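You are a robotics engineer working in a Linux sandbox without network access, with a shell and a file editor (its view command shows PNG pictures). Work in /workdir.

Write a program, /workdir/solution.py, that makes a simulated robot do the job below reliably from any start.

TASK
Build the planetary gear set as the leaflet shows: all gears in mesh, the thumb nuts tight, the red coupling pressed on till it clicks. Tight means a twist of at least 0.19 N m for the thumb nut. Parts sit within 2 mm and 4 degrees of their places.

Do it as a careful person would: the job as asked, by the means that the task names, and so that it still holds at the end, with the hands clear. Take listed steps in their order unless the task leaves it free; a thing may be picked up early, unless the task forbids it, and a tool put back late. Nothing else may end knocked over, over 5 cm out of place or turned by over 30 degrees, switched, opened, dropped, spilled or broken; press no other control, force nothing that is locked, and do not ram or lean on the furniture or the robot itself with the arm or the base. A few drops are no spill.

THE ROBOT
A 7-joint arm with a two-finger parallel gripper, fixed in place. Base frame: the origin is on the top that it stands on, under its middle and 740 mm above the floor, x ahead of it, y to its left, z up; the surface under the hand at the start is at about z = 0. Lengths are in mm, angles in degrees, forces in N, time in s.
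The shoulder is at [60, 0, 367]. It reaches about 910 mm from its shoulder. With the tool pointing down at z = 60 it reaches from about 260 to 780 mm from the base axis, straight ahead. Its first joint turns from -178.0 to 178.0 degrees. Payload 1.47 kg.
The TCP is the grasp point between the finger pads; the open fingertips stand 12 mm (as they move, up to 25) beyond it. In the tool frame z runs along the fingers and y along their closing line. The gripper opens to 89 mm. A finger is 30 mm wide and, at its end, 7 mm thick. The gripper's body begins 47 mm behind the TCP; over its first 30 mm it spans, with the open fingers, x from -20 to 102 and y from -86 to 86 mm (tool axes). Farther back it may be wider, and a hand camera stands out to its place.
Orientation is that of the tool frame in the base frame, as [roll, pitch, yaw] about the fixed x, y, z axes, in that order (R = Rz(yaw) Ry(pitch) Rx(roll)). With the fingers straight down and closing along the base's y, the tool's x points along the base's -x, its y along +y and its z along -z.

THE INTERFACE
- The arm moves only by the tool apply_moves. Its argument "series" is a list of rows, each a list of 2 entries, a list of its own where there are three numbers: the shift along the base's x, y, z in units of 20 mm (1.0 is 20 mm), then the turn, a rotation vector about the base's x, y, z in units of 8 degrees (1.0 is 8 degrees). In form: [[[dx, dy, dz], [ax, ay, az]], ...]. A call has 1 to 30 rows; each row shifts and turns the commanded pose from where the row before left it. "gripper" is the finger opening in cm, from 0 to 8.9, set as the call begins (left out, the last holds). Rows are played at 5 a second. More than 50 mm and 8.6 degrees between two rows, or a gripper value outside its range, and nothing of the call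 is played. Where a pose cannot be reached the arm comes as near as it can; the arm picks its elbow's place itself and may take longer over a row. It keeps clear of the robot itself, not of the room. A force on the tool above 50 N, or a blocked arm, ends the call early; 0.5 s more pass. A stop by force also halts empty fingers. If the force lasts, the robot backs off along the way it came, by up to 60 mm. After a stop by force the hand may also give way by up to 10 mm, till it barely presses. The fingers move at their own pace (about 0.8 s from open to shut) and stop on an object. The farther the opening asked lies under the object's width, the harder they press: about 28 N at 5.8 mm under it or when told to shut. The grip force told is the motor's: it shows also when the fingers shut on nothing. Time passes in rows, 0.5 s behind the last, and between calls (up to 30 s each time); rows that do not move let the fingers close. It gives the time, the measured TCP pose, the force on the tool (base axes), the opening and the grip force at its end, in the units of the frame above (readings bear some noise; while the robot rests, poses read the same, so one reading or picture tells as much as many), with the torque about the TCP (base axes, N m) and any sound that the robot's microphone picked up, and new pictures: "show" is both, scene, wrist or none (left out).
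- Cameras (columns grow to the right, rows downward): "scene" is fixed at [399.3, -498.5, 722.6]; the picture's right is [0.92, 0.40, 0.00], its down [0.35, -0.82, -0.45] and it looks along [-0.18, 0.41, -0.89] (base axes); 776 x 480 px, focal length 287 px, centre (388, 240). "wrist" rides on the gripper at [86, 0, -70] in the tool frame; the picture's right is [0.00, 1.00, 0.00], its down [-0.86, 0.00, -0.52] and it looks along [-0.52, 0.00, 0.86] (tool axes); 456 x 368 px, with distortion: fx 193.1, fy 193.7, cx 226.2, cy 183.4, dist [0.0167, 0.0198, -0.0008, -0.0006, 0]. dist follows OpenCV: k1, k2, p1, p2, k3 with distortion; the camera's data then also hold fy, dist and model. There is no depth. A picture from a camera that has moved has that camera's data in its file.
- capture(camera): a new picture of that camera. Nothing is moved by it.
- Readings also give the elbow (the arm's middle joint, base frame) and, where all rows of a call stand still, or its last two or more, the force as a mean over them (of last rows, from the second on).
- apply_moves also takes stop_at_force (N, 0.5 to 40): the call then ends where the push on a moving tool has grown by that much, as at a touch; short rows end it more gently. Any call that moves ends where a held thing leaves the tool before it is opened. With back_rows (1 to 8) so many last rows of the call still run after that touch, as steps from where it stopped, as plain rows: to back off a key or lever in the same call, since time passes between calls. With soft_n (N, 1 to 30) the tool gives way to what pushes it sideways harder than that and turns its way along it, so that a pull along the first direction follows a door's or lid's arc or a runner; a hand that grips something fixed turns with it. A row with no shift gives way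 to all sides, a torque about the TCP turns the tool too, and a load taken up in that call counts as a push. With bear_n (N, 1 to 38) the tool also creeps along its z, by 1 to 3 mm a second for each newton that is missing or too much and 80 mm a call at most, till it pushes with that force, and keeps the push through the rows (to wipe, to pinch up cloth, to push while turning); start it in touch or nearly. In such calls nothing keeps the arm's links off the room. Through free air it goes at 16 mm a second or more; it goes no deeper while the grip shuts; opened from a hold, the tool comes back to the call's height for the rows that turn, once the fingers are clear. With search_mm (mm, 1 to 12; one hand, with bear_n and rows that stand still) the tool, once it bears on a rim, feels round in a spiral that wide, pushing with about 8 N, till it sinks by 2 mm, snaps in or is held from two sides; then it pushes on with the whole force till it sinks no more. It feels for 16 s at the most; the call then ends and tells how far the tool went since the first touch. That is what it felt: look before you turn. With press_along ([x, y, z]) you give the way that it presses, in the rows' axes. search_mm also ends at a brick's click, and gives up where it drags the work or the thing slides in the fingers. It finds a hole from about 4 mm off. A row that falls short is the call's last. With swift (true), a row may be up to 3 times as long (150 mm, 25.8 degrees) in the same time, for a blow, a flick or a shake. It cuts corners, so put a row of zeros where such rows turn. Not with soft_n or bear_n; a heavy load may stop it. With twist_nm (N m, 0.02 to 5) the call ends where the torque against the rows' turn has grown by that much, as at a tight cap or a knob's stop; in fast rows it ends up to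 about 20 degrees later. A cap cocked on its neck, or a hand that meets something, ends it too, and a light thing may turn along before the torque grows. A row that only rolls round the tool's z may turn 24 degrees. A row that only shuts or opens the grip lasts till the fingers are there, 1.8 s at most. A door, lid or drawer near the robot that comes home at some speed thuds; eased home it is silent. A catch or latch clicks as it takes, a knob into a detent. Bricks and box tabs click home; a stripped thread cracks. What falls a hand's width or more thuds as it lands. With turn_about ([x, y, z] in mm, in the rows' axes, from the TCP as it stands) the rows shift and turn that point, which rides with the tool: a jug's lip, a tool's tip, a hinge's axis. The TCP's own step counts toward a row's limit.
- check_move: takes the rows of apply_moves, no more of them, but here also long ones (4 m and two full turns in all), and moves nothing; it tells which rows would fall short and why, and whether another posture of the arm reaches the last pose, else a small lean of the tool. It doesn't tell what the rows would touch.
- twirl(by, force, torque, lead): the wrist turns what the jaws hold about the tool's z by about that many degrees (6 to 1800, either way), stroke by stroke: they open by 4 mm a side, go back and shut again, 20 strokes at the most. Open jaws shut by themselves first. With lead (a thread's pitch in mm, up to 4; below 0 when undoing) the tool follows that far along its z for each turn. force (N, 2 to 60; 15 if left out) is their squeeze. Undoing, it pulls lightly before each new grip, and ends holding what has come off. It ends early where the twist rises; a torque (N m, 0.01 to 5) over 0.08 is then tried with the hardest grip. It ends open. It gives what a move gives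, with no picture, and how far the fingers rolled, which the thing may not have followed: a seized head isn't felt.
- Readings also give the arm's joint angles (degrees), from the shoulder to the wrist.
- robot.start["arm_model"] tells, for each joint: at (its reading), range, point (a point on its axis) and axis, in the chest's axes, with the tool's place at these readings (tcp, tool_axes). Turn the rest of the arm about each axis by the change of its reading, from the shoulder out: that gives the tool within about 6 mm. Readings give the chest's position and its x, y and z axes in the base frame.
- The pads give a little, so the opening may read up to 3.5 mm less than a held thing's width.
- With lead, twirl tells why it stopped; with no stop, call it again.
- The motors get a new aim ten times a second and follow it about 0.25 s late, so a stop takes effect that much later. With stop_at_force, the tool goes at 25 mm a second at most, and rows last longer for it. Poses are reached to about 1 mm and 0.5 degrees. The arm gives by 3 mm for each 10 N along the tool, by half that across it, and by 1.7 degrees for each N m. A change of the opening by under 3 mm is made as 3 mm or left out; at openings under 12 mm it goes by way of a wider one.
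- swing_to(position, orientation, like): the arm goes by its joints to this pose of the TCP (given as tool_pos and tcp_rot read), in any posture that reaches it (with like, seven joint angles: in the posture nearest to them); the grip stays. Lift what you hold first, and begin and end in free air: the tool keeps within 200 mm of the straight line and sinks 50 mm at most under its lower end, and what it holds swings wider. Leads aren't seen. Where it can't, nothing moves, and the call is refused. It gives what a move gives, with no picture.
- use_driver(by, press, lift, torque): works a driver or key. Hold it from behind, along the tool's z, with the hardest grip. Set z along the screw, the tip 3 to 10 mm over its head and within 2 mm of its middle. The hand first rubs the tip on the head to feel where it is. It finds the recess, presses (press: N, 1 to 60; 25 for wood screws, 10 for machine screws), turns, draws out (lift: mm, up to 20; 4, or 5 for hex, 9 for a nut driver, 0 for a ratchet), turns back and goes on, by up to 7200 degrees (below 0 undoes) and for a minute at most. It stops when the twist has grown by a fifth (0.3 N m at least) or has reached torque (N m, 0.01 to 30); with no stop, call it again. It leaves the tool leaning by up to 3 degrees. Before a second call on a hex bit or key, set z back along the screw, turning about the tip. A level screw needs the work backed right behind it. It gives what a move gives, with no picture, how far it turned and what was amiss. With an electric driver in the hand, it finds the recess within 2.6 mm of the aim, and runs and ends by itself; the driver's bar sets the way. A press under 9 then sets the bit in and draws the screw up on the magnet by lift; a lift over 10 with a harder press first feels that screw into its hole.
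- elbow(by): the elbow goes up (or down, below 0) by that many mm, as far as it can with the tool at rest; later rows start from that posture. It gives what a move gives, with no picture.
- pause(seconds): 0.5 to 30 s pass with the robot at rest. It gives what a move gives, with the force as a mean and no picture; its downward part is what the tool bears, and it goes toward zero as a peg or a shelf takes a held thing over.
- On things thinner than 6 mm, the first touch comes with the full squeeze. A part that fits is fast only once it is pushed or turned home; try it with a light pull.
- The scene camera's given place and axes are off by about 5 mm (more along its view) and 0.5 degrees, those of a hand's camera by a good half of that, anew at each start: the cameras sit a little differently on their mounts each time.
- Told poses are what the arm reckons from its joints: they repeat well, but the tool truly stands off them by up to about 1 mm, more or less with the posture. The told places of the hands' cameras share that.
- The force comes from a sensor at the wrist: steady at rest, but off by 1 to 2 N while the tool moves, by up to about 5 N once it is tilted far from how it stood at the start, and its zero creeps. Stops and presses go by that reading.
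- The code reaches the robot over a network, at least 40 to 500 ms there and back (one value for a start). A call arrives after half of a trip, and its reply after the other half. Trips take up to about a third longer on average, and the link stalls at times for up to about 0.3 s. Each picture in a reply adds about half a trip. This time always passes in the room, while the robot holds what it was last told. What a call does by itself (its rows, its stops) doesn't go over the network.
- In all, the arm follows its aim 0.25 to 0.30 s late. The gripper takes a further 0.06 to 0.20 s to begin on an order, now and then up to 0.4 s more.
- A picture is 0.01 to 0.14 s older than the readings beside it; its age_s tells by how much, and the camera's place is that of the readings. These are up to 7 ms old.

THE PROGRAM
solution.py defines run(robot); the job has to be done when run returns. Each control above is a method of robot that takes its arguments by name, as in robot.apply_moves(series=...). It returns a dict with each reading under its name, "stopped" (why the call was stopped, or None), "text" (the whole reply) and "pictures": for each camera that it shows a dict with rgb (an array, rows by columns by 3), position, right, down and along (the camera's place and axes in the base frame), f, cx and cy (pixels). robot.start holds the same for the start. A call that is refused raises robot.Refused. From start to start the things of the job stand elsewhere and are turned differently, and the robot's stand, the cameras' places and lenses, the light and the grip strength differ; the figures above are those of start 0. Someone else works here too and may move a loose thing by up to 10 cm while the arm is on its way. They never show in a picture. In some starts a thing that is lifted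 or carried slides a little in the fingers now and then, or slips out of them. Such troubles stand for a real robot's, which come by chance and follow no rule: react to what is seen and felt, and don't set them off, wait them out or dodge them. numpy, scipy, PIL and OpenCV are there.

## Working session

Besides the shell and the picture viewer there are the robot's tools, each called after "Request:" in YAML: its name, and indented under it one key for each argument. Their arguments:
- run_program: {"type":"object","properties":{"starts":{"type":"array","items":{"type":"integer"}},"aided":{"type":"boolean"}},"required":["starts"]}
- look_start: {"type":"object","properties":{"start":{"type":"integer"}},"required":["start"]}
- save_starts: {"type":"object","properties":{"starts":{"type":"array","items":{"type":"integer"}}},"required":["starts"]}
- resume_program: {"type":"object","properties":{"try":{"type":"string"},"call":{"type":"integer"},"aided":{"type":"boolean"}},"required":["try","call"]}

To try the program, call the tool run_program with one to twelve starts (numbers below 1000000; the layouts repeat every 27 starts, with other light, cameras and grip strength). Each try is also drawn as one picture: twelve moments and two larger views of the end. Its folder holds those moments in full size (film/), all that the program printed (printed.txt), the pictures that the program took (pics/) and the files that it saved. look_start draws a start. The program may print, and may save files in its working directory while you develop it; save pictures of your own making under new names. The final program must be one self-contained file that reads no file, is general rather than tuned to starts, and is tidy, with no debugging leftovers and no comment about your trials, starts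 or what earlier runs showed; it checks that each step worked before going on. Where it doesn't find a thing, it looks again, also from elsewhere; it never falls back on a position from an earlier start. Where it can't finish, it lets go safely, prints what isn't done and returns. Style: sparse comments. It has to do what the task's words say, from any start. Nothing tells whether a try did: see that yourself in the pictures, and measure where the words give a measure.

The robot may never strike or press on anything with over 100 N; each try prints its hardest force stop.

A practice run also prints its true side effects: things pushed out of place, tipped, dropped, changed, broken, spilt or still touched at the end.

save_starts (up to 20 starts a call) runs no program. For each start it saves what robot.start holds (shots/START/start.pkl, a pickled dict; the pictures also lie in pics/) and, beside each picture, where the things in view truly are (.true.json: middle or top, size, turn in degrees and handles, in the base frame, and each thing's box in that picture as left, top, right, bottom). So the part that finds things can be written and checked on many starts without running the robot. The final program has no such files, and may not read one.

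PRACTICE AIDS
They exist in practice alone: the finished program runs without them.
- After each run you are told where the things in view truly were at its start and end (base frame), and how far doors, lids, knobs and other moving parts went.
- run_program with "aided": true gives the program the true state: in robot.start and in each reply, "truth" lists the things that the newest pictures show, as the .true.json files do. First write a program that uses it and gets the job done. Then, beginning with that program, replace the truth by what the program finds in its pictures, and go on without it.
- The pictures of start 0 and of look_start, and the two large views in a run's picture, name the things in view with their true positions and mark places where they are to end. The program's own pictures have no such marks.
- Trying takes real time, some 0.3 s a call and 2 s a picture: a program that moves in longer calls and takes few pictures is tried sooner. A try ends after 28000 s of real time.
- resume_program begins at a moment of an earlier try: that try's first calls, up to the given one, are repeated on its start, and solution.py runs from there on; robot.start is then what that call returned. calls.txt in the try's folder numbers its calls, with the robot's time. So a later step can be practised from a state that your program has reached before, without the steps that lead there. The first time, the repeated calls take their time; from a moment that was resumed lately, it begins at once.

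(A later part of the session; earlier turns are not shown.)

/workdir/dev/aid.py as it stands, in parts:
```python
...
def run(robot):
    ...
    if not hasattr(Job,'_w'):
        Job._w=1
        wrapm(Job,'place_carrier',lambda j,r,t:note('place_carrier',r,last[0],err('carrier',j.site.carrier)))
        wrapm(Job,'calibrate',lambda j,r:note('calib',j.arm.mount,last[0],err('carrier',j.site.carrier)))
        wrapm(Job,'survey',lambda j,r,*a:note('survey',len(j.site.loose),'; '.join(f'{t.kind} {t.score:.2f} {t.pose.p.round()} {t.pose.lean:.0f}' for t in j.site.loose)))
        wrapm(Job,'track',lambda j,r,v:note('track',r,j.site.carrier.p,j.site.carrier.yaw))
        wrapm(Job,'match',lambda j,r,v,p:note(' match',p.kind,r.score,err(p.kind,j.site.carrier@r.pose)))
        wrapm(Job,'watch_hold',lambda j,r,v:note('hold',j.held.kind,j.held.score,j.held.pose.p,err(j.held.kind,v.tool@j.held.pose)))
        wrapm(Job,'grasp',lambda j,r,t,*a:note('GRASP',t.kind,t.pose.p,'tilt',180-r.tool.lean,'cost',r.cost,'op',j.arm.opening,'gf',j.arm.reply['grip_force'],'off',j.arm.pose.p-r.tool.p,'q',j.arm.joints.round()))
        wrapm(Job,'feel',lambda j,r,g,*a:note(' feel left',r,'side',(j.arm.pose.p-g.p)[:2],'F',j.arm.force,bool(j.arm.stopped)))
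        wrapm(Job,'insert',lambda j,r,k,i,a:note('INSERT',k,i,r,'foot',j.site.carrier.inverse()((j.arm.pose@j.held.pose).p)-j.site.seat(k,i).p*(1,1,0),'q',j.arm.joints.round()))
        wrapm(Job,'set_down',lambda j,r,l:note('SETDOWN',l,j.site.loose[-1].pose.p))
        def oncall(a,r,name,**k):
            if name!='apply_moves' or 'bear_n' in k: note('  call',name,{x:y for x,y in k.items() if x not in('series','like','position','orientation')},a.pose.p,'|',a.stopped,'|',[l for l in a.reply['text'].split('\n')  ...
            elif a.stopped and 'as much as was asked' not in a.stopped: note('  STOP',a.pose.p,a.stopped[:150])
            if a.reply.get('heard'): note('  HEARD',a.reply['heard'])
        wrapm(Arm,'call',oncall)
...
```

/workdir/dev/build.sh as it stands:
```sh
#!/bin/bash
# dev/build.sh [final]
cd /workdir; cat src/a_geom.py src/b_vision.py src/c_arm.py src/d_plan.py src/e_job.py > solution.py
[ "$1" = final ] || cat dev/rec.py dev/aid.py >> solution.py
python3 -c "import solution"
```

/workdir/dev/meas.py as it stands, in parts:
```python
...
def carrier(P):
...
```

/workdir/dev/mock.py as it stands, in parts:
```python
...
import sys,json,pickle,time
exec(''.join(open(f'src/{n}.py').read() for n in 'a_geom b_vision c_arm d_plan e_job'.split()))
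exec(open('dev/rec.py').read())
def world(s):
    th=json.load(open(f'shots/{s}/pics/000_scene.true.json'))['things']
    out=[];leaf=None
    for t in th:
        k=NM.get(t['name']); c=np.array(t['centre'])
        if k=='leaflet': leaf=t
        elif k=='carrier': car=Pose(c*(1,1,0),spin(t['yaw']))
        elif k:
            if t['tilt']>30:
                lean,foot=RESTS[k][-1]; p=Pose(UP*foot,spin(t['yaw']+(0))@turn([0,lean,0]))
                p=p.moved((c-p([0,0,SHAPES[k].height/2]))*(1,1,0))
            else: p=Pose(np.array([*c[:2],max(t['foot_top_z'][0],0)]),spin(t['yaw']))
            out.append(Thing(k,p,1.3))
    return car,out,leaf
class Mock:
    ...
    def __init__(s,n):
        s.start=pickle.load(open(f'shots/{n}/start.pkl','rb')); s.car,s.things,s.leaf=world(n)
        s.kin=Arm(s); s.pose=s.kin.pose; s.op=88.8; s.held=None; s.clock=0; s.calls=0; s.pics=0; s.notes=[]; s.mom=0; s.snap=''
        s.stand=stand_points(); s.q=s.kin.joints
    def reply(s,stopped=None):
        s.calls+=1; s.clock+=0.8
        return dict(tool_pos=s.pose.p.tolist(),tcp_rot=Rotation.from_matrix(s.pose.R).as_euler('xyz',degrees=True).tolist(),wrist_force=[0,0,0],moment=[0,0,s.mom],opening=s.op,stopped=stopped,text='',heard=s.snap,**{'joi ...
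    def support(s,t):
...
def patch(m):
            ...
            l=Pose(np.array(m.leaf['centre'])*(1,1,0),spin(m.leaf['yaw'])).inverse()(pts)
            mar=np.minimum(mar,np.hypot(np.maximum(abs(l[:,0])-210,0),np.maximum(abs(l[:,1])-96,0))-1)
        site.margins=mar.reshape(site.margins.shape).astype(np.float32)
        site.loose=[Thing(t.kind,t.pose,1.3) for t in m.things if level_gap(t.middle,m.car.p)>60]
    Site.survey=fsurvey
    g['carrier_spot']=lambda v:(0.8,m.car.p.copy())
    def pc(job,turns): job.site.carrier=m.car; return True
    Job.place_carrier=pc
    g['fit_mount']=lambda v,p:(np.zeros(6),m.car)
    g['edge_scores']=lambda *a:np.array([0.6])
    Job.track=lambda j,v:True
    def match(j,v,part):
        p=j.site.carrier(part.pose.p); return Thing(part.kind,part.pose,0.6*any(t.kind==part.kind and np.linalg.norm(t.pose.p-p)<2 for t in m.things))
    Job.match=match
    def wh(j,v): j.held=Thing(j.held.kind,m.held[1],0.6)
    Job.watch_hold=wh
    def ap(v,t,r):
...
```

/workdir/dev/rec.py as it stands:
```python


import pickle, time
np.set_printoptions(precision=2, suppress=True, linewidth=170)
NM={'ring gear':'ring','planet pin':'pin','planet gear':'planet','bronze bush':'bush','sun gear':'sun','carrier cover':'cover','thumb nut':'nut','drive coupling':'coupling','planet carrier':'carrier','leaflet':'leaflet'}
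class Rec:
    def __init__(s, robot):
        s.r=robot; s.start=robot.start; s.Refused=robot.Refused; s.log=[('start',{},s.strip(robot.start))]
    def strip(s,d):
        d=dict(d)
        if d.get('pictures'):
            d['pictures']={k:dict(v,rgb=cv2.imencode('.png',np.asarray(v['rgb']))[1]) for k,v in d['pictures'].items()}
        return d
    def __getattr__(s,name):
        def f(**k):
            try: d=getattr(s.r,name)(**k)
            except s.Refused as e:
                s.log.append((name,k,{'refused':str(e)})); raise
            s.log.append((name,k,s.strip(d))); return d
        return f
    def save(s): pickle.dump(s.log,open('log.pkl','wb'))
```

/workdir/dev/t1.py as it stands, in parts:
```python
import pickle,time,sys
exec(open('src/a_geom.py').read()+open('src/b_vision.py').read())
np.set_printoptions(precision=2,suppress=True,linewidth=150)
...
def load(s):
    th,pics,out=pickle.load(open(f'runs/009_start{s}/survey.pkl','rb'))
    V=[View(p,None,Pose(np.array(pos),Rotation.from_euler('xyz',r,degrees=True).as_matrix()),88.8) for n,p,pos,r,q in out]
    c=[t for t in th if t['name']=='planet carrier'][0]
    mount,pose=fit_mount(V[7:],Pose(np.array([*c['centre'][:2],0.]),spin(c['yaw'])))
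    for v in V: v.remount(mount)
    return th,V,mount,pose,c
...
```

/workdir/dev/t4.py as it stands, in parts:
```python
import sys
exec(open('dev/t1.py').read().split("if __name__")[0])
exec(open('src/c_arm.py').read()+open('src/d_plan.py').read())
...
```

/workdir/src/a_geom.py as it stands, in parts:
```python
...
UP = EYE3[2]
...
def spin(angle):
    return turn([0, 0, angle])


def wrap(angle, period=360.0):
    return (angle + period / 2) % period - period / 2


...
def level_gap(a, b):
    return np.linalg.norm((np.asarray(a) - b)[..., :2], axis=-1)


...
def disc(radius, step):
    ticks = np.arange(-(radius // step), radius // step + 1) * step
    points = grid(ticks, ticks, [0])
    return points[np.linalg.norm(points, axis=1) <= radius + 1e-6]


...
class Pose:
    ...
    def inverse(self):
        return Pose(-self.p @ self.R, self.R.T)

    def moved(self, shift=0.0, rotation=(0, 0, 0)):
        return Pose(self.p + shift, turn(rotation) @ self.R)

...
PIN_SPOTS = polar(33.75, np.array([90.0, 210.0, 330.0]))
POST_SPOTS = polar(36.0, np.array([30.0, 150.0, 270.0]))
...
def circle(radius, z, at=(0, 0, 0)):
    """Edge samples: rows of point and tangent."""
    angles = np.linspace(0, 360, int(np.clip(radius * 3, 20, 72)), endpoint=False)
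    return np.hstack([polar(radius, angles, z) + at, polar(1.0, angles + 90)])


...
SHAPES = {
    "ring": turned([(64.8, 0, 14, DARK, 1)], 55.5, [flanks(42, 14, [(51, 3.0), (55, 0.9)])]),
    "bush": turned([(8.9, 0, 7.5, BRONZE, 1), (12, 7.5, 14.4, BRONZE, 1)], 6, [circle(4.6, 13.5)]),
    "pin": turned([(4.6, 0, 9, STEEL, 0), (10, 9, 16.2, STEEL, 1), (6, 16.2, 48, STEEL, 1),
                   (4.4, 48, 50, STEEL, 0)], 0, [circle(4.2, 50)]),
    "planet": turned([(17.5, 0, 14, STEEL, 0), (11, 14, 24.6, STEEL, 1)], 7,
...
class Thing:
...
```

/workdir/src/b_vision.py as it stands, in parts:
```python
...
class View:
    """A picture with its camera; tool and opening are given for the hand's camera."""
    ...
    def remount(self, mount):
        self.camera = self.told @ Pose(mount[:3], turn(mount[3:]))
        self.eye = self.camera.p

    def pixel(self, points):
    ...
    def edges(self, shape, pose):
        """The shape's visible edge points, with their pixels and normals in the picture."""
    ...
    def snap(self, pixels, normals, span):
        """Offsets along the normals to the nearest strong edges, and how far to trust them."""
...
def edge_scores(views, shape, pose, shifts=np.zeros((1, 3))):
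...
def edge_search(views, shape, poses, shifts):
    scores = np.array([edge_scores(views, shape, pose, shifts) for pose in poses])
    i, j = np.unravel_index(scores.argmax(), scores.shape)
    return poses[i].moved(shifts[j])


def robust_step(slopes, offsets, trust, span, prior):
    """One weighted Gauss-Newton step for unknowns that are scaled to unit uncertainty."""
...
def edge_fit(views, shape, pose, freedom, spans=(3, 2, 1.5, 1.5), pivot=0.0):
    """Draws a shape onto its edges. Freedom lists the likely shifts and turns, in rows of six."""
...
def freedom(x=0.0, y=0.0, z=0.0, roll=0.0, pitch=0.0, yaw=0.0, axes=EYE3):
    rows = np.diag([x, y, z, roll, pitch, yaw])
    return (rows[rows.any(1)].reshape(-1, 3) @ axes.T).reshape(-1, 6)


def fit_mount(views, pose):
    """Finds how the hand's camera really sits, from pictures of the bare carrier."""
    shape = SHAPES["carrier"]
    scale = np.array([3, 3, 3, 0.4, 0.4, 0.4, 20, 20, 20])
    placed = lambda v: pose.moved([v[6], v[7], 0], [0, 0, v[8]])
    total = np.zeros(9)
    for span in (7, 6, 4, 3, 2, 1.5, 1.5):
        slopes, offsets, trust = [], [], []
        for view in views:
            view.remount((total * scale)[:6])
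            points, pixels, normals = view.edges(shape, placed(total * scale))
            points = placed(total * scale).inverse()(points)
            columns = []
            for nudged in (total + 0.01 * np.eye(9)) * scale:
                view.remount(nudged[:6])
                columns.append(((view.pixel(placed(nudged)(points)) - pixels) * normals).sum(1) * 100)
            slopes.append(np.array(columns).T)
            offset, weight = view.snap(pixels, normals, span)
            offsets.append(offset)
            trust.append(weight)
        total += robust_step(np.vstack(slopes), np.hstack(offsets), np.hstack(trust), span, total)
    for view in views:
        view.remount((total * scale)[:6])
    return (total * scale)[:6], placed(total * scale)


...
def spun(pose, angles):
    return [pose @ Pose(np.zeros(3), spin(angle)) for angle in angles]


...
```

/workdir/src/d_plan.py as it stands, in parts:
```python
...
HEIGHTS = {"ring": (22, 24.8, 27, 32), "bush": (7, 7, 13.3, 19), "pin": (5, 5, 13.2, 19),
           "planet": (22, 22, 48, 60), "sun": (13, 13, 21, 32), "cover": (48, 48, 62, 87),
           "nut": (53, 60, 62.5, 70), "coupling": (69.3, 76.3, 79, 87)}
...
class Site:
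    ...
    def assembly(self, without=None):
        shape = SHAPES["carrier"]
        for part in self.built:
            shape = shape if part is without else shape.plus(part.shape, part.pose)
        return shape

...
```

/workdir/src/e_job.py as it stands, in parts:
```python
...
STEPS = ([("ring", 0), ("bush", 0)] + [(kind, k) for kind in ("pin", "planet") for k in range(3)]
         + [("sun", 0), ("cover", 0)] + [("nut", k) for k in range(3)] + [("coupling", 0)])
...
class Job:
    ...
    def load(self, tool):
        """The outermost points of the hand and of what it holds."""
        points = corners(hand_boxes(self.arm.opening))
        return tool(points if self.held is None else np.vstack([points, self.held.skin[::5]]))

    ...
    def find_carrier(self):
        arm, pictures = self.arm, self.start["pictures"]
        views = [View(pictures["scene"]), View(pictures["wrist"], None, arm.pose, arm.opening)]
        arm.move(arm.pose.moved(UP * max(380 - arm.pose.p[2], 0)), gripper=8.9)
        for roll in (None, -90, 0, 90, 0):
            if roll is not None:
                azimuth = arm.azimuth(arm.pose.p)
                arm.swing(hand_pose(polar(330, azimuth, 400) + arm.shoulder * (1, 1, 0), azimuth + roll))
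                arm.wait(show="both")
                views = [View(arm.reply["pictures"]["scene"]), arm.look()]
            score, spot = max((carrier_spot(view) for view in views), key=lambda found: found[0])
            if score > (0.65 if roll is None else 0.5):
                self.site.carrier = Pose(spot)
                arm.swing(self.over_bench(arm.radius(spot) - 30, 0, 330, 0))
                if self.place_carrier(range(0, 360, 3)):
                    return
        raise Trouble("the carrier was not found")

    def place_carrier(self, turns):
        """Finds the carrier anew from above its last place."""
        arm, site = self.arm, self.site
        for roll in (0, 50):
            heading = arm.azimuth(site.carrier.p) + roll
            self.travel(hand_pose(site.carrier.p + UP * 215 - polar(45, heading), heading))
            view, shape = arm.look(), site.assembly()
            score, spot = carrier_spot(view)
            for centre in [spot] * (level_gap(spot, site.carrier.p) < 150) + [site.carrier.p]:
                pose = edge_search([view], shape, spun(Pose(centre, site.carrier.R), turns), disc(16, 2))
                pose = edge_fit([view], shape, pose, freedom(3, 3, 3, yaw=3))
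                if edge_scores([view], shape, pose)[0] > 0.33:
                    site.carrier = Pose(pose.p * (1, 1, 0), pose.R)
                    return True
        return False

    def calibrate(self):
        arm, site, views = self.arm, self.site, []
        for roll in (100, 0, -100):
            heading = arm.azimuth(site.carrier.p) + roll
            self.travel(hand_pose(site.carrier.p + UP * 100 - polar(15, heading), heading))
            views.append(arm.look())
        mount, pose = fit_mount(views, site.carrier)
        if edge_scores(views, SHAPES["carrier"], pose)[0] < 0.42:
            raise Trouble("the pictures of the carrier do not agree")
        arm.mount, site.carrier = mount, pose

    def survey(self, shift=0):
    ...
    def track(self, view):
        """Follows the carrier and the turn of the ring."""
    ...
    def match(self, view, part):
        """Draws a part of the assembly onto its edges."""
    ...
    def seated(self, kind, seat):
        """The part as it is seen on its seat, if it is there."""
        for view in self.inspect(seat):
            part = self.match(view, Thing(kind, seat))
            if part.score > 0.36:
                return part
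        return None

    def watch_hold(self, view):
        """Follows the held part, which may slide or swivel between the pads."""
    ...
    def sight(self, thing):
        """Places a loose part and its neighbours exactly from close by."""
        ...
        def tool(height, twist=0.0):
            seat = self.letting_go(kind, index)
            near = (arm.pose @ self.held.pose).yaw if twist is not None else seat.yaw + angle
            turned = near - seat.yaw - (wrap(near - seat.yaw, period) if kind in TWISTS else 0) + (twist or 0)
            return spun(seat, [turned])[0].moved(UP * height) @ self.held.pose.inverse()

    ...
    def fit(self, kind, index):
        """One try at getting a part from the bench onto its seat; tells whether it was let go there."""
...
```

```bash
cd /workdir; sed -i 's/for centre in \[spot\] \* (level_gap(spot, site.carrier.p) < 150) + \[site.carrier.p\]:/for centre in (spot, site.carrier.p):/' src/e_job.py
cat > dev/off.py <<'E'
"""helpers to look at recorded runs offline"""
import sys,json,pickle,time
exec(''.join(open(f'src/{n}.py').read() for n in 'a_geom b_vision c_arm d_plan e_job'.split()))
exec(open('dev/rec.py').read())
class Dummy:
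    class Refused(Exception): pass
def tool_of(d): return Pose(np.array(d['tool_pos'],float),Rotation.from_euler('xyz',d['tcp_rot'],degrees=True).as_matrix())
def pic(d,cam='wrist'): p=d['pictures'][cam]; return dict(p,rgb=cv2.imdecode(p['rgb'],1))
def view(log,i,mount=None):
    d=log[i][2]; return View(pic(d),mount,tool_of(d),d['opening'])
def shots(log): return [i for i,(m,k,d) in enumerate(log) if (d.get('pictures') or {}).get('wrist') is not None]
def job(n=18):
    r=Dummy(); r.start=pickle.load(open(f'shots/{n}/start.pkl','rb')); return Job(r)
def draw(v,items,scale=3,box=None):
    im=cv2.resize(v.rgb[:,:,::-1].copy(),None,fx=scale,fy=scale,interpolation=cv2.INTER_CUBIC)
    for (shape,pose),c in zip(items,[(0,255,0),(0,0,255),(255,0,255),(255,255,0)]*9):
        for p in v.edges(shape,pose)[1]: cv2.circle(im,tuple(((p+.5)*scale).astype(int)),1,c,-1)
    if box is not None:
        c=(v.pixel(box[0])*scale).astype(int); h=box[1]*scale
        im=cv2.copyMakeBorder(im,h,h,h,h,0)[c[1]:c[1]+2*h,c[0]:c[0]+2*h]
    return im
E
cat > /tmp/d.py <<'E'
exec(open('dev/off.py').read())
log=pickle.load(open('runs/013_start18/log.pkl','rb'))
for s in (18,11,8,20):
    log=pickle.load(open(f'runs/013_start{s}/log.pkl','rb')); j=job(s); v=view(log,shots(log)[-1]); t0=time.time()
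    c=[t for t in log[0][2]['truth'] if t['name']=='planet carrier'][0]
    j.site.carrier=Pose(np.array(c['centre'])*(1,1,0)+10*np.array([1,1,0])); j.travel=lambda *a:None; j.arm.look=lambda:v
    print(j.place_carrier(range(0,360,3)),j.site.carrier.p-c['centre'],wrap(j.site.carrier.yaw-c['yaw']),[edge_scores([v],SHAPES['carrier'],p)[0].round(2) for p in spun(j.site.carrier,(0,90,120,180,240))],time.time()-t0)
for r in ('010','012'):
  log=pickle.load(open(f'runs/{r}_start18/log.pkl','rb')); j=job(); mount=np.array([1.23,-1.15,-5.72,-.4,.11,.01]); C=Pose(np.array([502.97,-111.37,0]),spin(-101.26))
  for i in shots(log)[4 if r=='010' else 1:]:
    v=view(log,i,mount); T=log[i][2].get('truth',[])
    if level_gap(v.tool.p,C.p)>60: continue
    j.site.carrier=C; j.site.built=[]; j.held=None
    ring=None
    for kind,k in STEPS:
        seat=Pose({"pin": PIN_SPOTS, "planet": PIN_SPOTS, "nut": POST_SPOTS}.get(kind, np.zeros((1, 3)))[k]+UP*HEIGHTS[kind][0])
        for t in T:
            if NM.get(t['name'])==kind and level_gap(C(seat.p),np.array(t['centre']))<3 and abs(t['foot_top_z'][0]-seat.p[2])<2:
                j.site.built.append(Thing(kind,Pose(seat.p,spin(t['yaw']-C.yaw))))
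    for t in T:
        if NM.get(t['name']) and level_gap(v.tool.p,np.array(t['centre']))<62 and abs(t['foot_top_z'][0]-(v.tool.p[2]-38))<22 and v.opening<31 and log[i][2]['grip_force']>10:
            k=NM[t['name']]
            if k!='carrier': j.held=Thing(k,v.tool.inverse()@Pose(np.array([*t['centre'][:2],t['foot_top_z'][0]]),spin(t['yaw'])))
    out=''
    if j.held: j.watch_hold(v); out+=f'hold {j.held.kind} {j.held.score:.2f} '
    B=j.site.built
    if B and B[0].kind!='ring': j.site.built=[Thing('ring',Pose(UP*-100))]+B
    ok=j.track(v); out+=f'track {ok} {(j.site.carrier.p-C.p).round(1)} {edge_scores([v],j.site.assembly(),j.site.carrier)[0]:.2f}'
    if not j.held:
        for p in B[-2:]: out+=f' {p.kind}+{j.match(v,p).score:.2f}'
        for kind,k in STEPS:
            seat=Pose({"pin": PIN_SPOTS, "planet": PIN_SPOTS, "nut": POST_SPOTS}.get(kind, np.zeros((1, 3)))[k]+UP*HEIGHTS[kind][0])
            if not any(b.kind==kind and np.allclose(b.pose.p,seat.p) for b in B) and out.count('-=')<3: out+=f' {kind}-={j.match(v,Thing(kind,seat)).score:.2f}'
    print(r,i,int(v.tool.p[2]),len(B),out)
E
python3 /tmp/d.py
```

```text
True [ -1.55   2.92 -32.  ] 0.725672298082543 [np.float64(0.62), np.float64(0.33), np.float64(0.56), np.float64(0.39), np.float64(0.56)] 0.838585615158081
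True [  8.96   2.59 -32.  ] -0.1252511349449037 [np.float64(0.69), np.float64(0.34), np.float64(0.66), np.float64(0.38), np.float64(0.66)] 0.7170777320861816
True [  0.57   2.61 -32.  ] 0.1680235484063246 [np.float64(0.67), np.float64(0.38), np.float64(0.6), np.float64(0.42), np.float64(0.6)] 0.6826012134552002
True [ -2.07  -1.21 -32.  ] -0.3449217138337417 [np.float64(0.66), np.float64(0.38), np.float64(0.6), np.float64(0.41), np.float64(0.6)] 0.6790745258331299Traceback (most recent call last):
  File "/tmp/d.py", line 11, in <module>
    v=view(log,i,mount); T=log[i][2].get('truth',[])
  File "<string>", line 10, in view
  File "<string>", line 7, in tool_of
KeyError: 'tool_pos'
```

```bash
cd /workdir; python3 - <<'E'
p='src/b_vision.py'; s=open(p).read()
old=s[s.index("    for span in (7, 6, 4, 3, 2, 1.5, 1.5):"):s.index("        total += robust_step(np.vstack(slopes), np.hstack(offsets), np.hstack(trust), span, total)\n    for view in views:\n        view.remount")]
new='''    for span in (30, 4, 3, 2, 1.5, 1.5):
        slopes, offsets, trust = [], [], []
        for view in views:
            view.remount((total * scale)[:6])
            points, pixels, normals = view.edges(shape, placed(total * scale))
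            points = placed(total * scale).inverse()(points)
            if total.any():
                offset, weight = view.snap(pixels, normals, span)
            else:
                alone = edge_search([view], shape, [pose], disc(18, 1.5))
                alone = edge_fit([view], shape, alone, freedom(3, 3, 3, yaw=3))
                offset, weight = ((view.pixel(alone(points)) - pixels) * normals).sum(1), np.ones(len(points))
            columns = []
            for nudged in (total + 0.01 * np.eye(9)) * scale:
                view.remount(nudged[:6])
                columns.append(((view.pixel(placed(nudged)(points)) - pixels) * normals).sum(1) * 100)
            slopes.append(np.array(columns).T)
            offsets.append(offset)
            trust.append(weight)
'''
s=s.replace(old,new); open(p,'w').write(s)
p='src/e_job.py'; s=open(p).read()
s=s.replace('''        mount, pose = fit_mount(views, site.carrier)
        if edge_scores(views, SHAPES["carrier"], pose)[0] < 0.42:
''','''        # Only the square outline tells the carrier's three thirds apart.
        fits = [(*fit_mount(views, pose), edge_scores) for pose in spun(site.carrier, (0, 120, 240))]
        if score < 0.42:
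''')
s=s.replace('''        fits = [(*fit_mount(views, pose), edge_scores) for pose in spun(site.carrier, (0, 120, 240))]
''','''        score, mount, pose = max((fit_mount(views, pose) for pose in spun(site.carrier, (0, 120, 240))),
                                 key=lambda fit: fit[0])
''')
open(p,'w').write(s)
p='src/b_vision.py'; s=open(p).read()
s=s.replace("    return (total * scale)[:6], placed(total * scale)","    return edge_scores(views, shape, placed(total * scale))[0], (total * scale)[:6], placed(total * scale)")
open(p,'w').write(s)
p='dev/mock.py'; s=open(p).read(); s=s.replace("lambda v,p:(np.zeros(6),m.car)","lambda v,p:(1,np.zeros(6),m.car)"); open(p,'w').write(s)
p='dev/t1.py'; s=open(p).read(); s=s.replace("mount,pose=fit_mount","_,mount,pose=fit_mount"); open(p,'w').write(s)
p='dev/off.py'; s=open(p).read()
s=s.replace("    d=log[i][2]; return View(pic(d),mount,tool_of(d),d['opening'])","    d=log[i][2]; e=[x[2] for x in log[:i+1] if 'tool_pos' in x[2]][-1]; return View(pic(d),mount,tool_of(e),e['opening'])")
open(p,'w').write(s)
E
cat > /tmp/e.py <<'E'
exec(open('dev/t1.py').read().split("if __name__")[0])
for s in (0,2,5,14,20,22):
    th,V,mount,pose,c=load(s); t0=time.time()
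    o=[]
    for p in spun(pose.moved([9,-6,0],[0,0,2]),(0,120,240)):
        sc,m,q=fit_mount(V[7:],p); o.append((round(sc,2),(m-mount)[:3].round(1),(q.p-pose.p)[:2].round(1)))
    print(s,mount,*o,round(time.time()-t0,1))
E
python3 /tmp/e.py; sed -i "s/log\[i\]\[2\]\['grip_force'\]>10/[x[2] for x in log[:i+1] if 'tool_pos' in x[2]][-1]['grip_force']>10/" /tmp/d.py; python3 /tmp/d.py | tail -n +5
```

```text
0 [ 0.42  3.54 -0.16 -0.24  0.33  0.22] (np.float64(0.67), array([-0.,  0., -0.]), array([-0.,  0.])) (np.float64(0.61), array([ 0.1, -0.1,  0.1]), array([-0., -0.])) (np.float64(0.61), array([ 0.2, -0.2,  0.1]), array([-0.,  0.])) 0.4
2 [ 0.45  0.25  0.15 -0.13 -0.02 -0.01] (np.float64(0.66), array([ 0., -0., -0.]), array([-0., -0.])) (np.float64(0.61), array([-0. , -0.1,  0.2]), array([ 0., -0.])) (np.float64(0.6), array([-0. , -0.2,  0.2]), array([ 0., -0.])) 0.4
5 [ 2.96  3.59 -3.74 -0.34  0.03 -0.07] (np.float64(0.67), array([ 0., -0., -0.]), array([-0., -0.])) (np.float64(0.61), array([ 0. , -0.2,  0.1]), array([-0., -0.])) (np.float64(0.61), array([ 0. , -0.1,  0.1]), array([ 0., -0.])) 0.3
14 [ 0.51 -0.5   1.09  0.04  0.24  0.12] (np.float64(0.67), array([-0.,  0.,  0.]), array([-0., -0.])) (np.float64(0.61), array([ 0. , -0.2,  0.2]), array([-0., -0.])) (np.float64(0.62), array([-0. , -0.3,  0.2]), array([ 0., -0.])) 0.3
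20 [-1.17 -0.34 -2.65 -0.21  0.06  0.09] (np.float64(0.66), array([ 0.,  0., -0.]), array([-0.,  0.])) (np.float64(0.61), array([ 0.1, -0. ,  0.1]), array([ 0., -0.])) (np.float64(0.6), array([ 0.1, -0.2,  0.1]), array([ 0., -0.])) 0.4
22 [-0.26 -0.78 -4.79 -0.03  0.07  0.05] (np.float64(0.62), array([-0.,  0., -0.]), array([-0.,  0.])) (np.float64(0.57), array([-0.1, -0.2,  0.1]), array([0., 0.])) (np.float64(0.57), array([-0.1, -0.2,  0. ]), array([0., 0.])) 0.4
010 28 141 0 track True [0.2 0.1 0. ] 0.70 ring-=0.24 bush-=0.29 pin-=0.18
010 30 109 0 track True [ 0.3 -0.2 -0.2] 0.66 ring-=0.24 bush-=0.24 pin-=0.13
010 43 100 0 hold bush 0.65 track True [ 0.2 -0.4 -0.4] 0.62
010 47 136 1 track True [ 0.   0.1 -0.2] 0.68 bush+0.74 ring-=0.25 pin-=0.11 pin-=0.15
010 63 120 1 hold pin 0.46 track True [-0.1 -0.2 -0.2] 0.65
010 67 147 2 track True [-0.3 -0.  -0.1] 0.63 bush+0.76 pin+0.52 ring-=0.31 pin-=0.14 pin-=0.12
010 83 119 2 hold pin 0.51 track True [0.4 0.1 0. ] 0.66
010 87 147 3 track True [ 0.2  0.2 -0.1] 0.66 pin+0.67 pin+0.63 ring-=0.22 pin-=0.22 planet-=0.17
010 101 119 3 hold pin 0.42 track True [-0.1  0.2 -0. ] 0.57
010 105 154 4 track True [-0.1  0.4 -0.1] 0.59 pin+0.53 pin+0.54 ring-=0.28 planet-=0.14 planet-=0.16
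010 121 110 4 hold planet 0.56 track True [-0.   0.1  0.3] 0.53
010 125 153 5 track True [-0.1 -0.2  0.1] 0.58 pin+0.53 planet+0.60 ring-=0.33 planet-=0.18 planet-=0.15
010 140 110 5 hold planet 0.73 track True [ 0.3  0.1 -0. ] 0.56
010 144 152 6 track True [0.4 0.4 0. ] 0.62 planet+0.64 planet+0.66 ring-=0.33 planet-=0.20 sun-=0.25
010 159 110 6 hold planet 0.52 track True [-0.1  0.1  0.1] 0.53
010 163 152 7 track True [ 0.2  0.2 -0.1] 0.54 planet+0.57 planet+0.57 ring-=0.35 sun-=0.20 cover-=0.33
010 177 138 7 track True [0.5 0.3 0.1] 0.51 planet+0.49 planet+0.57 ring-=0.35 sun-=0.28 cover-=0.27
010 181 172 8 track True [0.2 0.3 0. ] 0.52 planet+0.59 sun+0.49 ring-=0.39 cover-=0.31 nut-=0.31
010 194 121 8 hold cover 0.63 track True [ 0.4 -0.  -0.2] 0.25
010 198 169 9 track True [ 0.2  0.5 -0.1] 0.62 sun+0.57 cover+0.60 ring-=0.41 nut-=0.13 nut-=0.22
010 214 128 9 hold nut 0.63 track True [-0.1 -0.1  0.1] 0.46
010 221 183 10 track True [-0.5 -0.   0.5] 0.61 cover+0.54 nut+0.79 ring-=0.37 nut-=0.15 nut-=0.10
010 237 128 10 hold nut 0.75 track True [0.  0.3 0.3] 0.51
010 244 187 11 track True [-0.3  0.   0.1] 0.67 nut+0.81 nut+0.76 ring-=0.42 nut-=0.20 coupling-=0.27
010 258 124 11 hold coupling 0.66 track True [-0.2 -0.2  0.6] 0.58
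010 263 178 11 track True [-0.1 -0.1  0.5] 0.59 nut+0.79 nut+0.77 ring-=0.41 nut-=0.11 coupling-=0.64
012 118 110 8 track True [ 0.1  0.1 -0. ] 0.61 planet+0.58 planet+0.67 sun-=0.31 cover-=0.28 nut-=0.21
012 120 109 8 track True [ 0.1 -0.  -0. ] 0.61 planet+0.58 planet+0.65 sun-=0.27 cover-=0.30 nut-=0.22
012 122 110 8 track True [-0.1  0.1  0. ] 0.62 planet+0.57 planet+0.67 sun-=0.28 cover-=0.29 nut-=0.22
012 137 170 9 track True [-0.3  0.1  0.2] 0.56 planet+0.56 sun+0.48 cover-=0.29 nut-=0.27 nut-=0.18
012 138 170 9 track True [-0.2  0.1  0.1] 0.56 planet+0.55 sun+0.48 cover-=0.30 nut-=0.28 nut-=0.20
012 156 169 10 track True [ 0.1 -0.  -0. ] 0.63 sun+0.60 cover+0.60 nut-=0.17 nut-=0.24 nut-=0.11
012 198 90 11 hold coupling 0.72 track True [0.9 0.  0.8] 0.57
012 201 178 11 track True [0.3 0.3 0.2] 0.66 cover+0.63 coupling+0.69 nut-=0.21 nut-=0.14 nut-=0.15
```

```bash
cd /workdir; sed -i 's/if part.score > 0.36:/if part.score > 0.42:/' src/e_job.py; python3 - <<'E'
p='/workdir/src/e_job.py'; s=open(p).read()
s=s.replace("if edge_scores([view], shape, pose)[0] > 0.33:","if edge_scores([view], shape, pose)[0] > 0.45:")
open(p,'w').write(s)
E
cat > /tmp/d.py <<'E'
exec(open('dev/off.py').read())
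# runtime check of survey/sight with recorded pictures
th,pics,out=pickle.load(open('runs/009_start22/survey.pkl','rb'))
V=[View(p,None,Pose(np.array(pos),Rotation.from_euler('xyz',r,degrees=True).as_matrix()),88.8) for n,p,pos,r,q in out]
j=job(22); c=[t for t in th if t['name']=='planet carrier'][0]; j.site.carrier=Pose(np.array([*c['centre'][:2],0.]),spin(c['yaw']+120))
it=iter(V[7:]+V[:7]+V[:7]*3); j.travel=lambda *a:None
def look():
    v=next(it); v.remount(j.arm.mount); return v
j.arm.look=look; j.straighten=lambda:None; j.calibrate(); print(j.arm.mount,wrap(j.site.carrier.yaw-c['yaw']))
j.lost_at=np.array([500,0,0.]); j.survey(); print([(t.kind,round(t.score,2)) for t in j.site.loose])
try: j.sight(j.site.loose[0])
except Trouble as e: print(e)
E
python3 /tmp/d.py; dev/build.sh; python3 dev/mock.py 11
```

```text
[-0.26 -0.78 -4.79 -0.03  0.07  0.05] 0.416664498331329
[('cover', 1.54), ('nut', 1.54), ('planet', 1.46), ('bush', 1.45), ('ring', 1.44), ('nut', 1.43), ('planet', 1.39), ('nut', 1.37), ('coupling', 1.32), ('pin', 1.28), ('pin', 1.2), ('sun', 1.19), ('planet', 1.17), ('pin', 1.07)]
== 11 14
The gear set is built.
   cpu 11 clock 1023 calls 312 pics 68: pin r721 cost 2 tilt 10 lean 0>0; pin r743 cost 4 tilt 15 lean 0>0; sun r782 cost 4 tilt 25 lean 0>0; setdown sun; cover r198 cost 25 tilt 20 lean 0>0; cover hits stand at [173. 162.  91.]
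```

Request:
run_program:
  starts: [18,11,8,20]
  aided: true

```text
start 18: the program ran to its end; ended at 837 s after 373 calls; force stops 1, the hardest at 69 N; side effects: none; picture: runs/014_start18/film.png
truly, at the start (base frame, mm): planet carrier middle [503.0, -112.0, 32.0], turned -102.0 degrees; ring gear middle [315.0, -205.0, 7.0], turned 0.0 degrees; planet pin middle [526.0, 12.0, 25.0], turned -14.0 degrees; planet gear middle [628.0, -307.0, 12.0], turned 160.0 degrees; planet pin middle [435.0, 18.0, 25.0], turned 49.0 degrees; planet gear middle [431.0, -253.0, 12.0], turned -154.0 degrees; planet pin middle [640.0, -133.0, 25.0], turned -33.0 degrees; planet gear middle [637.0, -207.0, 12.0], turned 70.0 degrees; bronze bush middle [414.0, -314.0, 7.0], turned -54.0 degrees; sun gear middle [769.0, 65.0, 35.0], turned 168.0 degrees; carrier cover middle [329.0, -70.0, 9.0], turned 4.0 degrees; thumb nut middle [659.0, 3.0, 12.0], turned 152.0 degrees; thumb nut middle [704.0, -204.0, 12.0], turned 122.0 degrees; thumb nut middle [759.0, -269.0, 12.0], turned 23.0 degrees; drive coupling middle [196.0, -269.0, 13.0], turned 149.0 degrees
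truly, at the end (base frame, mm): planet carrier middle [498.0, -111.0, 32.0], turned -99.0 degrees; ring gear middle [498.0, -111.0, 29.0], turned 20.0 degrees; planet pin middle [531.0, -116.0, 30.0], turned -19.0 degrees; planet gear middle [476.0, -137.0, 34.0], turned 143.0 degrees; planet pin middle [486.0, -79.0, 30.0], turned 32.0 degrees; planet gear middle [532.0, -116.0, 34.0], turned -120.0 degrees; planet pin middle [477.0, -137.0, 30.0], turned -55.0 degrees; sun gear middle [498.0, -111.0, 47.0], turned 161.0 degrees; carrier cover middle [498.0, -111.0, 57.0], turned 21.0 degrees; thumb nut middle [511.0, -145.0, 65.0], turned 50.0 degrees; thumb nut middle [521.0, -83.0, 71.0], turned 35.0 degrees; thumb nut middle [759.0, -269.0, 12.0], turned 23.0 degrees; drive coupling middle [196.0, -269.0, 13.0], turned 149.0 degrees; leaflet middle [462.0, 171.0, 133.0], turned -7.0 degrees
nut: the fingers do not get around the nut
nut: the nut holds only 0.00 N m
nut: the fingers do not get around the nut
nut: the fingers do not get around the nut
nut: the fingers do not get around the nut
nut: the fingers do not get around the nut
nut: the fingers do not get around the nut
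Stopped: the nut could not be fitted. Not done: nut, nut, coupling

start 11: the program ran to its end; ended at 825 s after 356 calls; force stops 1, the hardest at 69 N; side effects: none; picture: runs/014_start11/film.png
truly, at the start (base frame, mm): planet carrier middle [434.0, 80.0, 32.0], turned -81.0 degrees; ring gear middle [227.0, -16.0, 7.0], turned 158.0 degrees; planet pin middle [802.0, -50.0, 25.0], turned -130.0 degrees; planet gear middle [685.0, 84.0, 12.0], turned 31.0 degrees; planet pin middle [569.0, 70.0, 25.0], turned -21.0 degrees; planet gear middle [544.0, -48.0, 12.0], turned -148.0 degrees; planet pin middle [779.0, 51.0, 25.0], turned 57.0 degrees; planet gear middle [716.0, -57.0, 12.0], turned -132.0 degrees; bronze bush middle [655.0, 197.0, 7.0], turned 129.0 degrees; sun gear middle [841.0, 47.0, 35.0], turned 96.0 degrees; carrier cover middle [174.0, 162.0, 9.0], turned 176.0 degrees; thumb nut middle [459.0, -110.0, 12.0], turned -149.0 degrees; thumb nut middle [617.0, -62.0, 12.0], turned -148.0 degrees; thumb nut middle [610.0, 9.0, 12.0], turned -159.0 degrees; drive coupling middle [458.0, -49.0, 13.0], turned 149.0 degrees; leaflet middle [490.0, 372.0, 133.0], turned 0.0 degrees
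truly, at the end (base frame, mm): planet carrier middle [434.0, 86.0, 32.0], turned -77.0 degrees; ring gear middle [434.0, 86.0, 29.0], turned 75.0 degrees; planet pin middle [424.0, 53.0, 30.0], turned 166.0 degrees; planet gear middle [411.0, 111.0, 34.0], turned 68.0 degrees; planet pin middle [467.0, 93.0, 30.0], turned -15.0 degrees; planet gear middle [467.0, 93.0, 34.0], turned -101.0 degrees; planet pin middle [411.0, 110.0, 30.0], turned 131.0 degrees; planet gear middle [424.0, 53.0, 34.0], turned -100.0 degrees; sun gear middle [434.0, 86.0, 47.0], turned 66.0 degrees; carrier cover middle [434.0, 86.0, 57.0], turned 163.0 degrees; thumb nut middle [459.0, 59.0, 65.0], turned 140.0 degrees; thumb nut middle [617.0, -62.0, 12.0], turned -148.0 degrees; thumb nut middle [445.0, 120.0, 69.0], turned 107.0 degrees; drive coupling middle [458.0, -49.0, 13.0], turned 149.0 degrees; leaflet middle [490.0, 372.0, 133.0], turned 0.0 degrees
nut: the nut holds only 0.00 N m
nut: the arm did not get through: out of reach
nut: the arm did not get through: out of reach
nut: the arm did not get through: out of reach
nut: the arm did not get through: out of reach
nut: the arm did not get through: out of reach
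Stopped: the nut could not be fitted. Not done: nut, nut, coupling

start 8: the program ran to its end; ended at 659 s after 317 calls; force stops 1, the hardest at 65 N; side effects: none; picture: runs/014_start8/film.png
truly, at the start (base frame, mm): planet carrier middle [491.0, 33.0, 32.0], turned -162.0 degrees; ring gear middle [834.0, -31.0, 7.0], turned -14.0 degrees; planet pin middle [264.0, 154.0, 25.0], turned 60.0 degrees; planet gear middle [355.0, 116.0, 12.0], turned 80.0 degrees; planet pin middle [250.0, -86.0, 25.0], turned 147.0 degrees; planet gear middle [372.0, 194.0, 12.0], turned -58.0 degrees; planet pin middle [351.0, 64.0, 25.0], turned -95.0 degrees; planet gear middle [182.0, 25.0, 12.0], turned -178.0 degrees; bronze bush middle [708.0, 27.0, 7.0], turned 168.0 degrees; sun gear middle [448.0, -103.0, 35.0], turned -80.0 degrees; carrier cover middle [483.0, 200.0, 9.0], turned 8.0 degrees; thumb nut middle [209.0, 179.0, 12.0], turned -17.0 degrees; thumb nut middle [266.0, 49.0, 12.0], turned -112.0 degrees; thumb nut middle [363.0, -66.0, 12.0], turned 101.0 degrees; drive coupling middle [642.0, 190.0, 13.0], turned 166.0 degrees; leaflet middle [440.0, -282.0, 133.0], turned -175.0 degrees
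truly, at the end (base frame, mm): planet carrier middle [478.0, 15.0, 32.0], turned -162.0 degrees; ring gear middle [478.0, 16.0, 29.0], turned 78.0 degrees; planet pin middle [501.0, 40.0, 30.0], turned 85.0 degrees; planet gear middle [501.0, 40.0, 34.0], turned 40.0 degrees; planet pin middle [445.0, 23.0, 30.0], turned -172.0 degrees; planet pin middle [488.0, -17.0, 30.0], turned -91.0 degrees; planet gear middle [445.0, 23.0, 34.0], turned -105.0 degrees; sun gear middle [478.0, 15.0, 47.0], turned -62.0 degrees; carrier cover middle [478.0, 15.0, 57.0], turned -43.0 degrees; thumb nut middle [209.0, 179.0, 12.0], turned -17.0 degrees; thumb nut middle [266.0, 49.0, 12.0], turned -112.0 degrees; thumb nut middle [453.0, -11.0, 67.0], turned 174.0 degrees; drive coupling middle [642.0, 190.0, 13.0], turned 166.0 degrees; leaflet middle [440.0, -282.0, 133.0], turned -175.0 degrees
nut: the nut holds only 0.00 N m
nut: the arm did not get through: out of reach
nut: the arm did not get through: out of reach
nut: the arm did not get through: out of reach
nut: the arm did not get through: out of reach
nut: the arm did not get through: out of reach
Stopped: the nut could not be fitted. Not done: nut, nut, nut, coupling

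start 20: the program ran to its end; ended at 1051 s after 608 calls; force stops 0; side effects: none; picture: runs/014_start20/film.png
truly, at the start (base frame, mm): planet carrier middle [491.0, 42.0, 32.0], turned 178.0 degrees; ring gear middle [673.0, 6.0, 7.0], turned -110.0 degrees; planet pin middle [505.0, 165.0, 25.0], turned 132.0 degrees; planet gear middle [291.0, 124.0, 12.0], turned -15.0 degrees; planet pin middle [158.0, 19.0, 25.0], turned 26.0 degrees; planet gear middle [406.0, 222.0, 12.0], turned -114.0 degrees; planet pin middle [378.0, -85.0, 25.0], turned -18.0 degrees; planet gear middle [303.0, -103.0, 12.0], turned 29.0 degrees; bronze bush middle [320.0, 29.0, 7.0], turned -3.0 degrees; sun gear middle [248.0, 31.0, 35.0], turned -34.0 degrees; carrier cover middle [846.0, 52.0, 9.0], turned -180.0 degrees; thumb nut middle [436.0, -106.0, 12.0], turned -171.0 degrees; thumb nut middle [607.0, 138.0, 12.0], turned 147.0 degrees; thumb nut middle [245.0, 181.0, 12.0], turned 1.0 degrees; drive coupling middle [651.0, 193.0, 13.0], turned 30.0 degrees
truly, at the end (base frame, mm): planet carrier middle [491.0, 42.0, 32.0], turned 178.0 degrees; ring gear middle [491.0, 41.0, 29.0], turned -77.0 degrees; planet pin middle [490.0, 8.0, 30.0], turned 114.0 degrees; planet gear middle [323.0, 167.0, 12.0], turned 111.0 degrees; planet pin middle [158.0, 19.0, 25.0], turned 26.0 degrees; planet gear middle [406.0, 222.0, 12.0], turned -114.0 degrees; planet pin middle [521.0, 57.0, 30.0], turned -40.0 degrees; planet gear middle [521.0, -102.0, 12.0], turned 5.0 degrees; bronze bush middle [491.0, 42.0, 14.0], turned 17.0 degrees; sun gear middle [651.0, 15.0, 13.0], turned 152.0 degrees; carrier cover middle [846.0, 52.0, 9.0], turned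 -180.0 degrees; thumb nut middle [436.0, -106.0, 12.0], turned -171.0 degrees; thumb nut middle [607.0, 138.0, 12.0], turned 147.0 degrees; thumb nut middle [475.0, 180.0, 12.0], turned -20.0 degrees; drive coupling middle [651.0, 193.0, 13.0], turned 30.0 degrees
pin: the sun slipped out of the fingers
pin: the planet slipped out of the fingers
pin: the planet slipped out of the fingers
pin: the planet slipped out of the fingers
Stopped: the pin could not be fitted. Not done: pin, planet, planet, planet, sun, cover, nut, nut, nut, coupling
```

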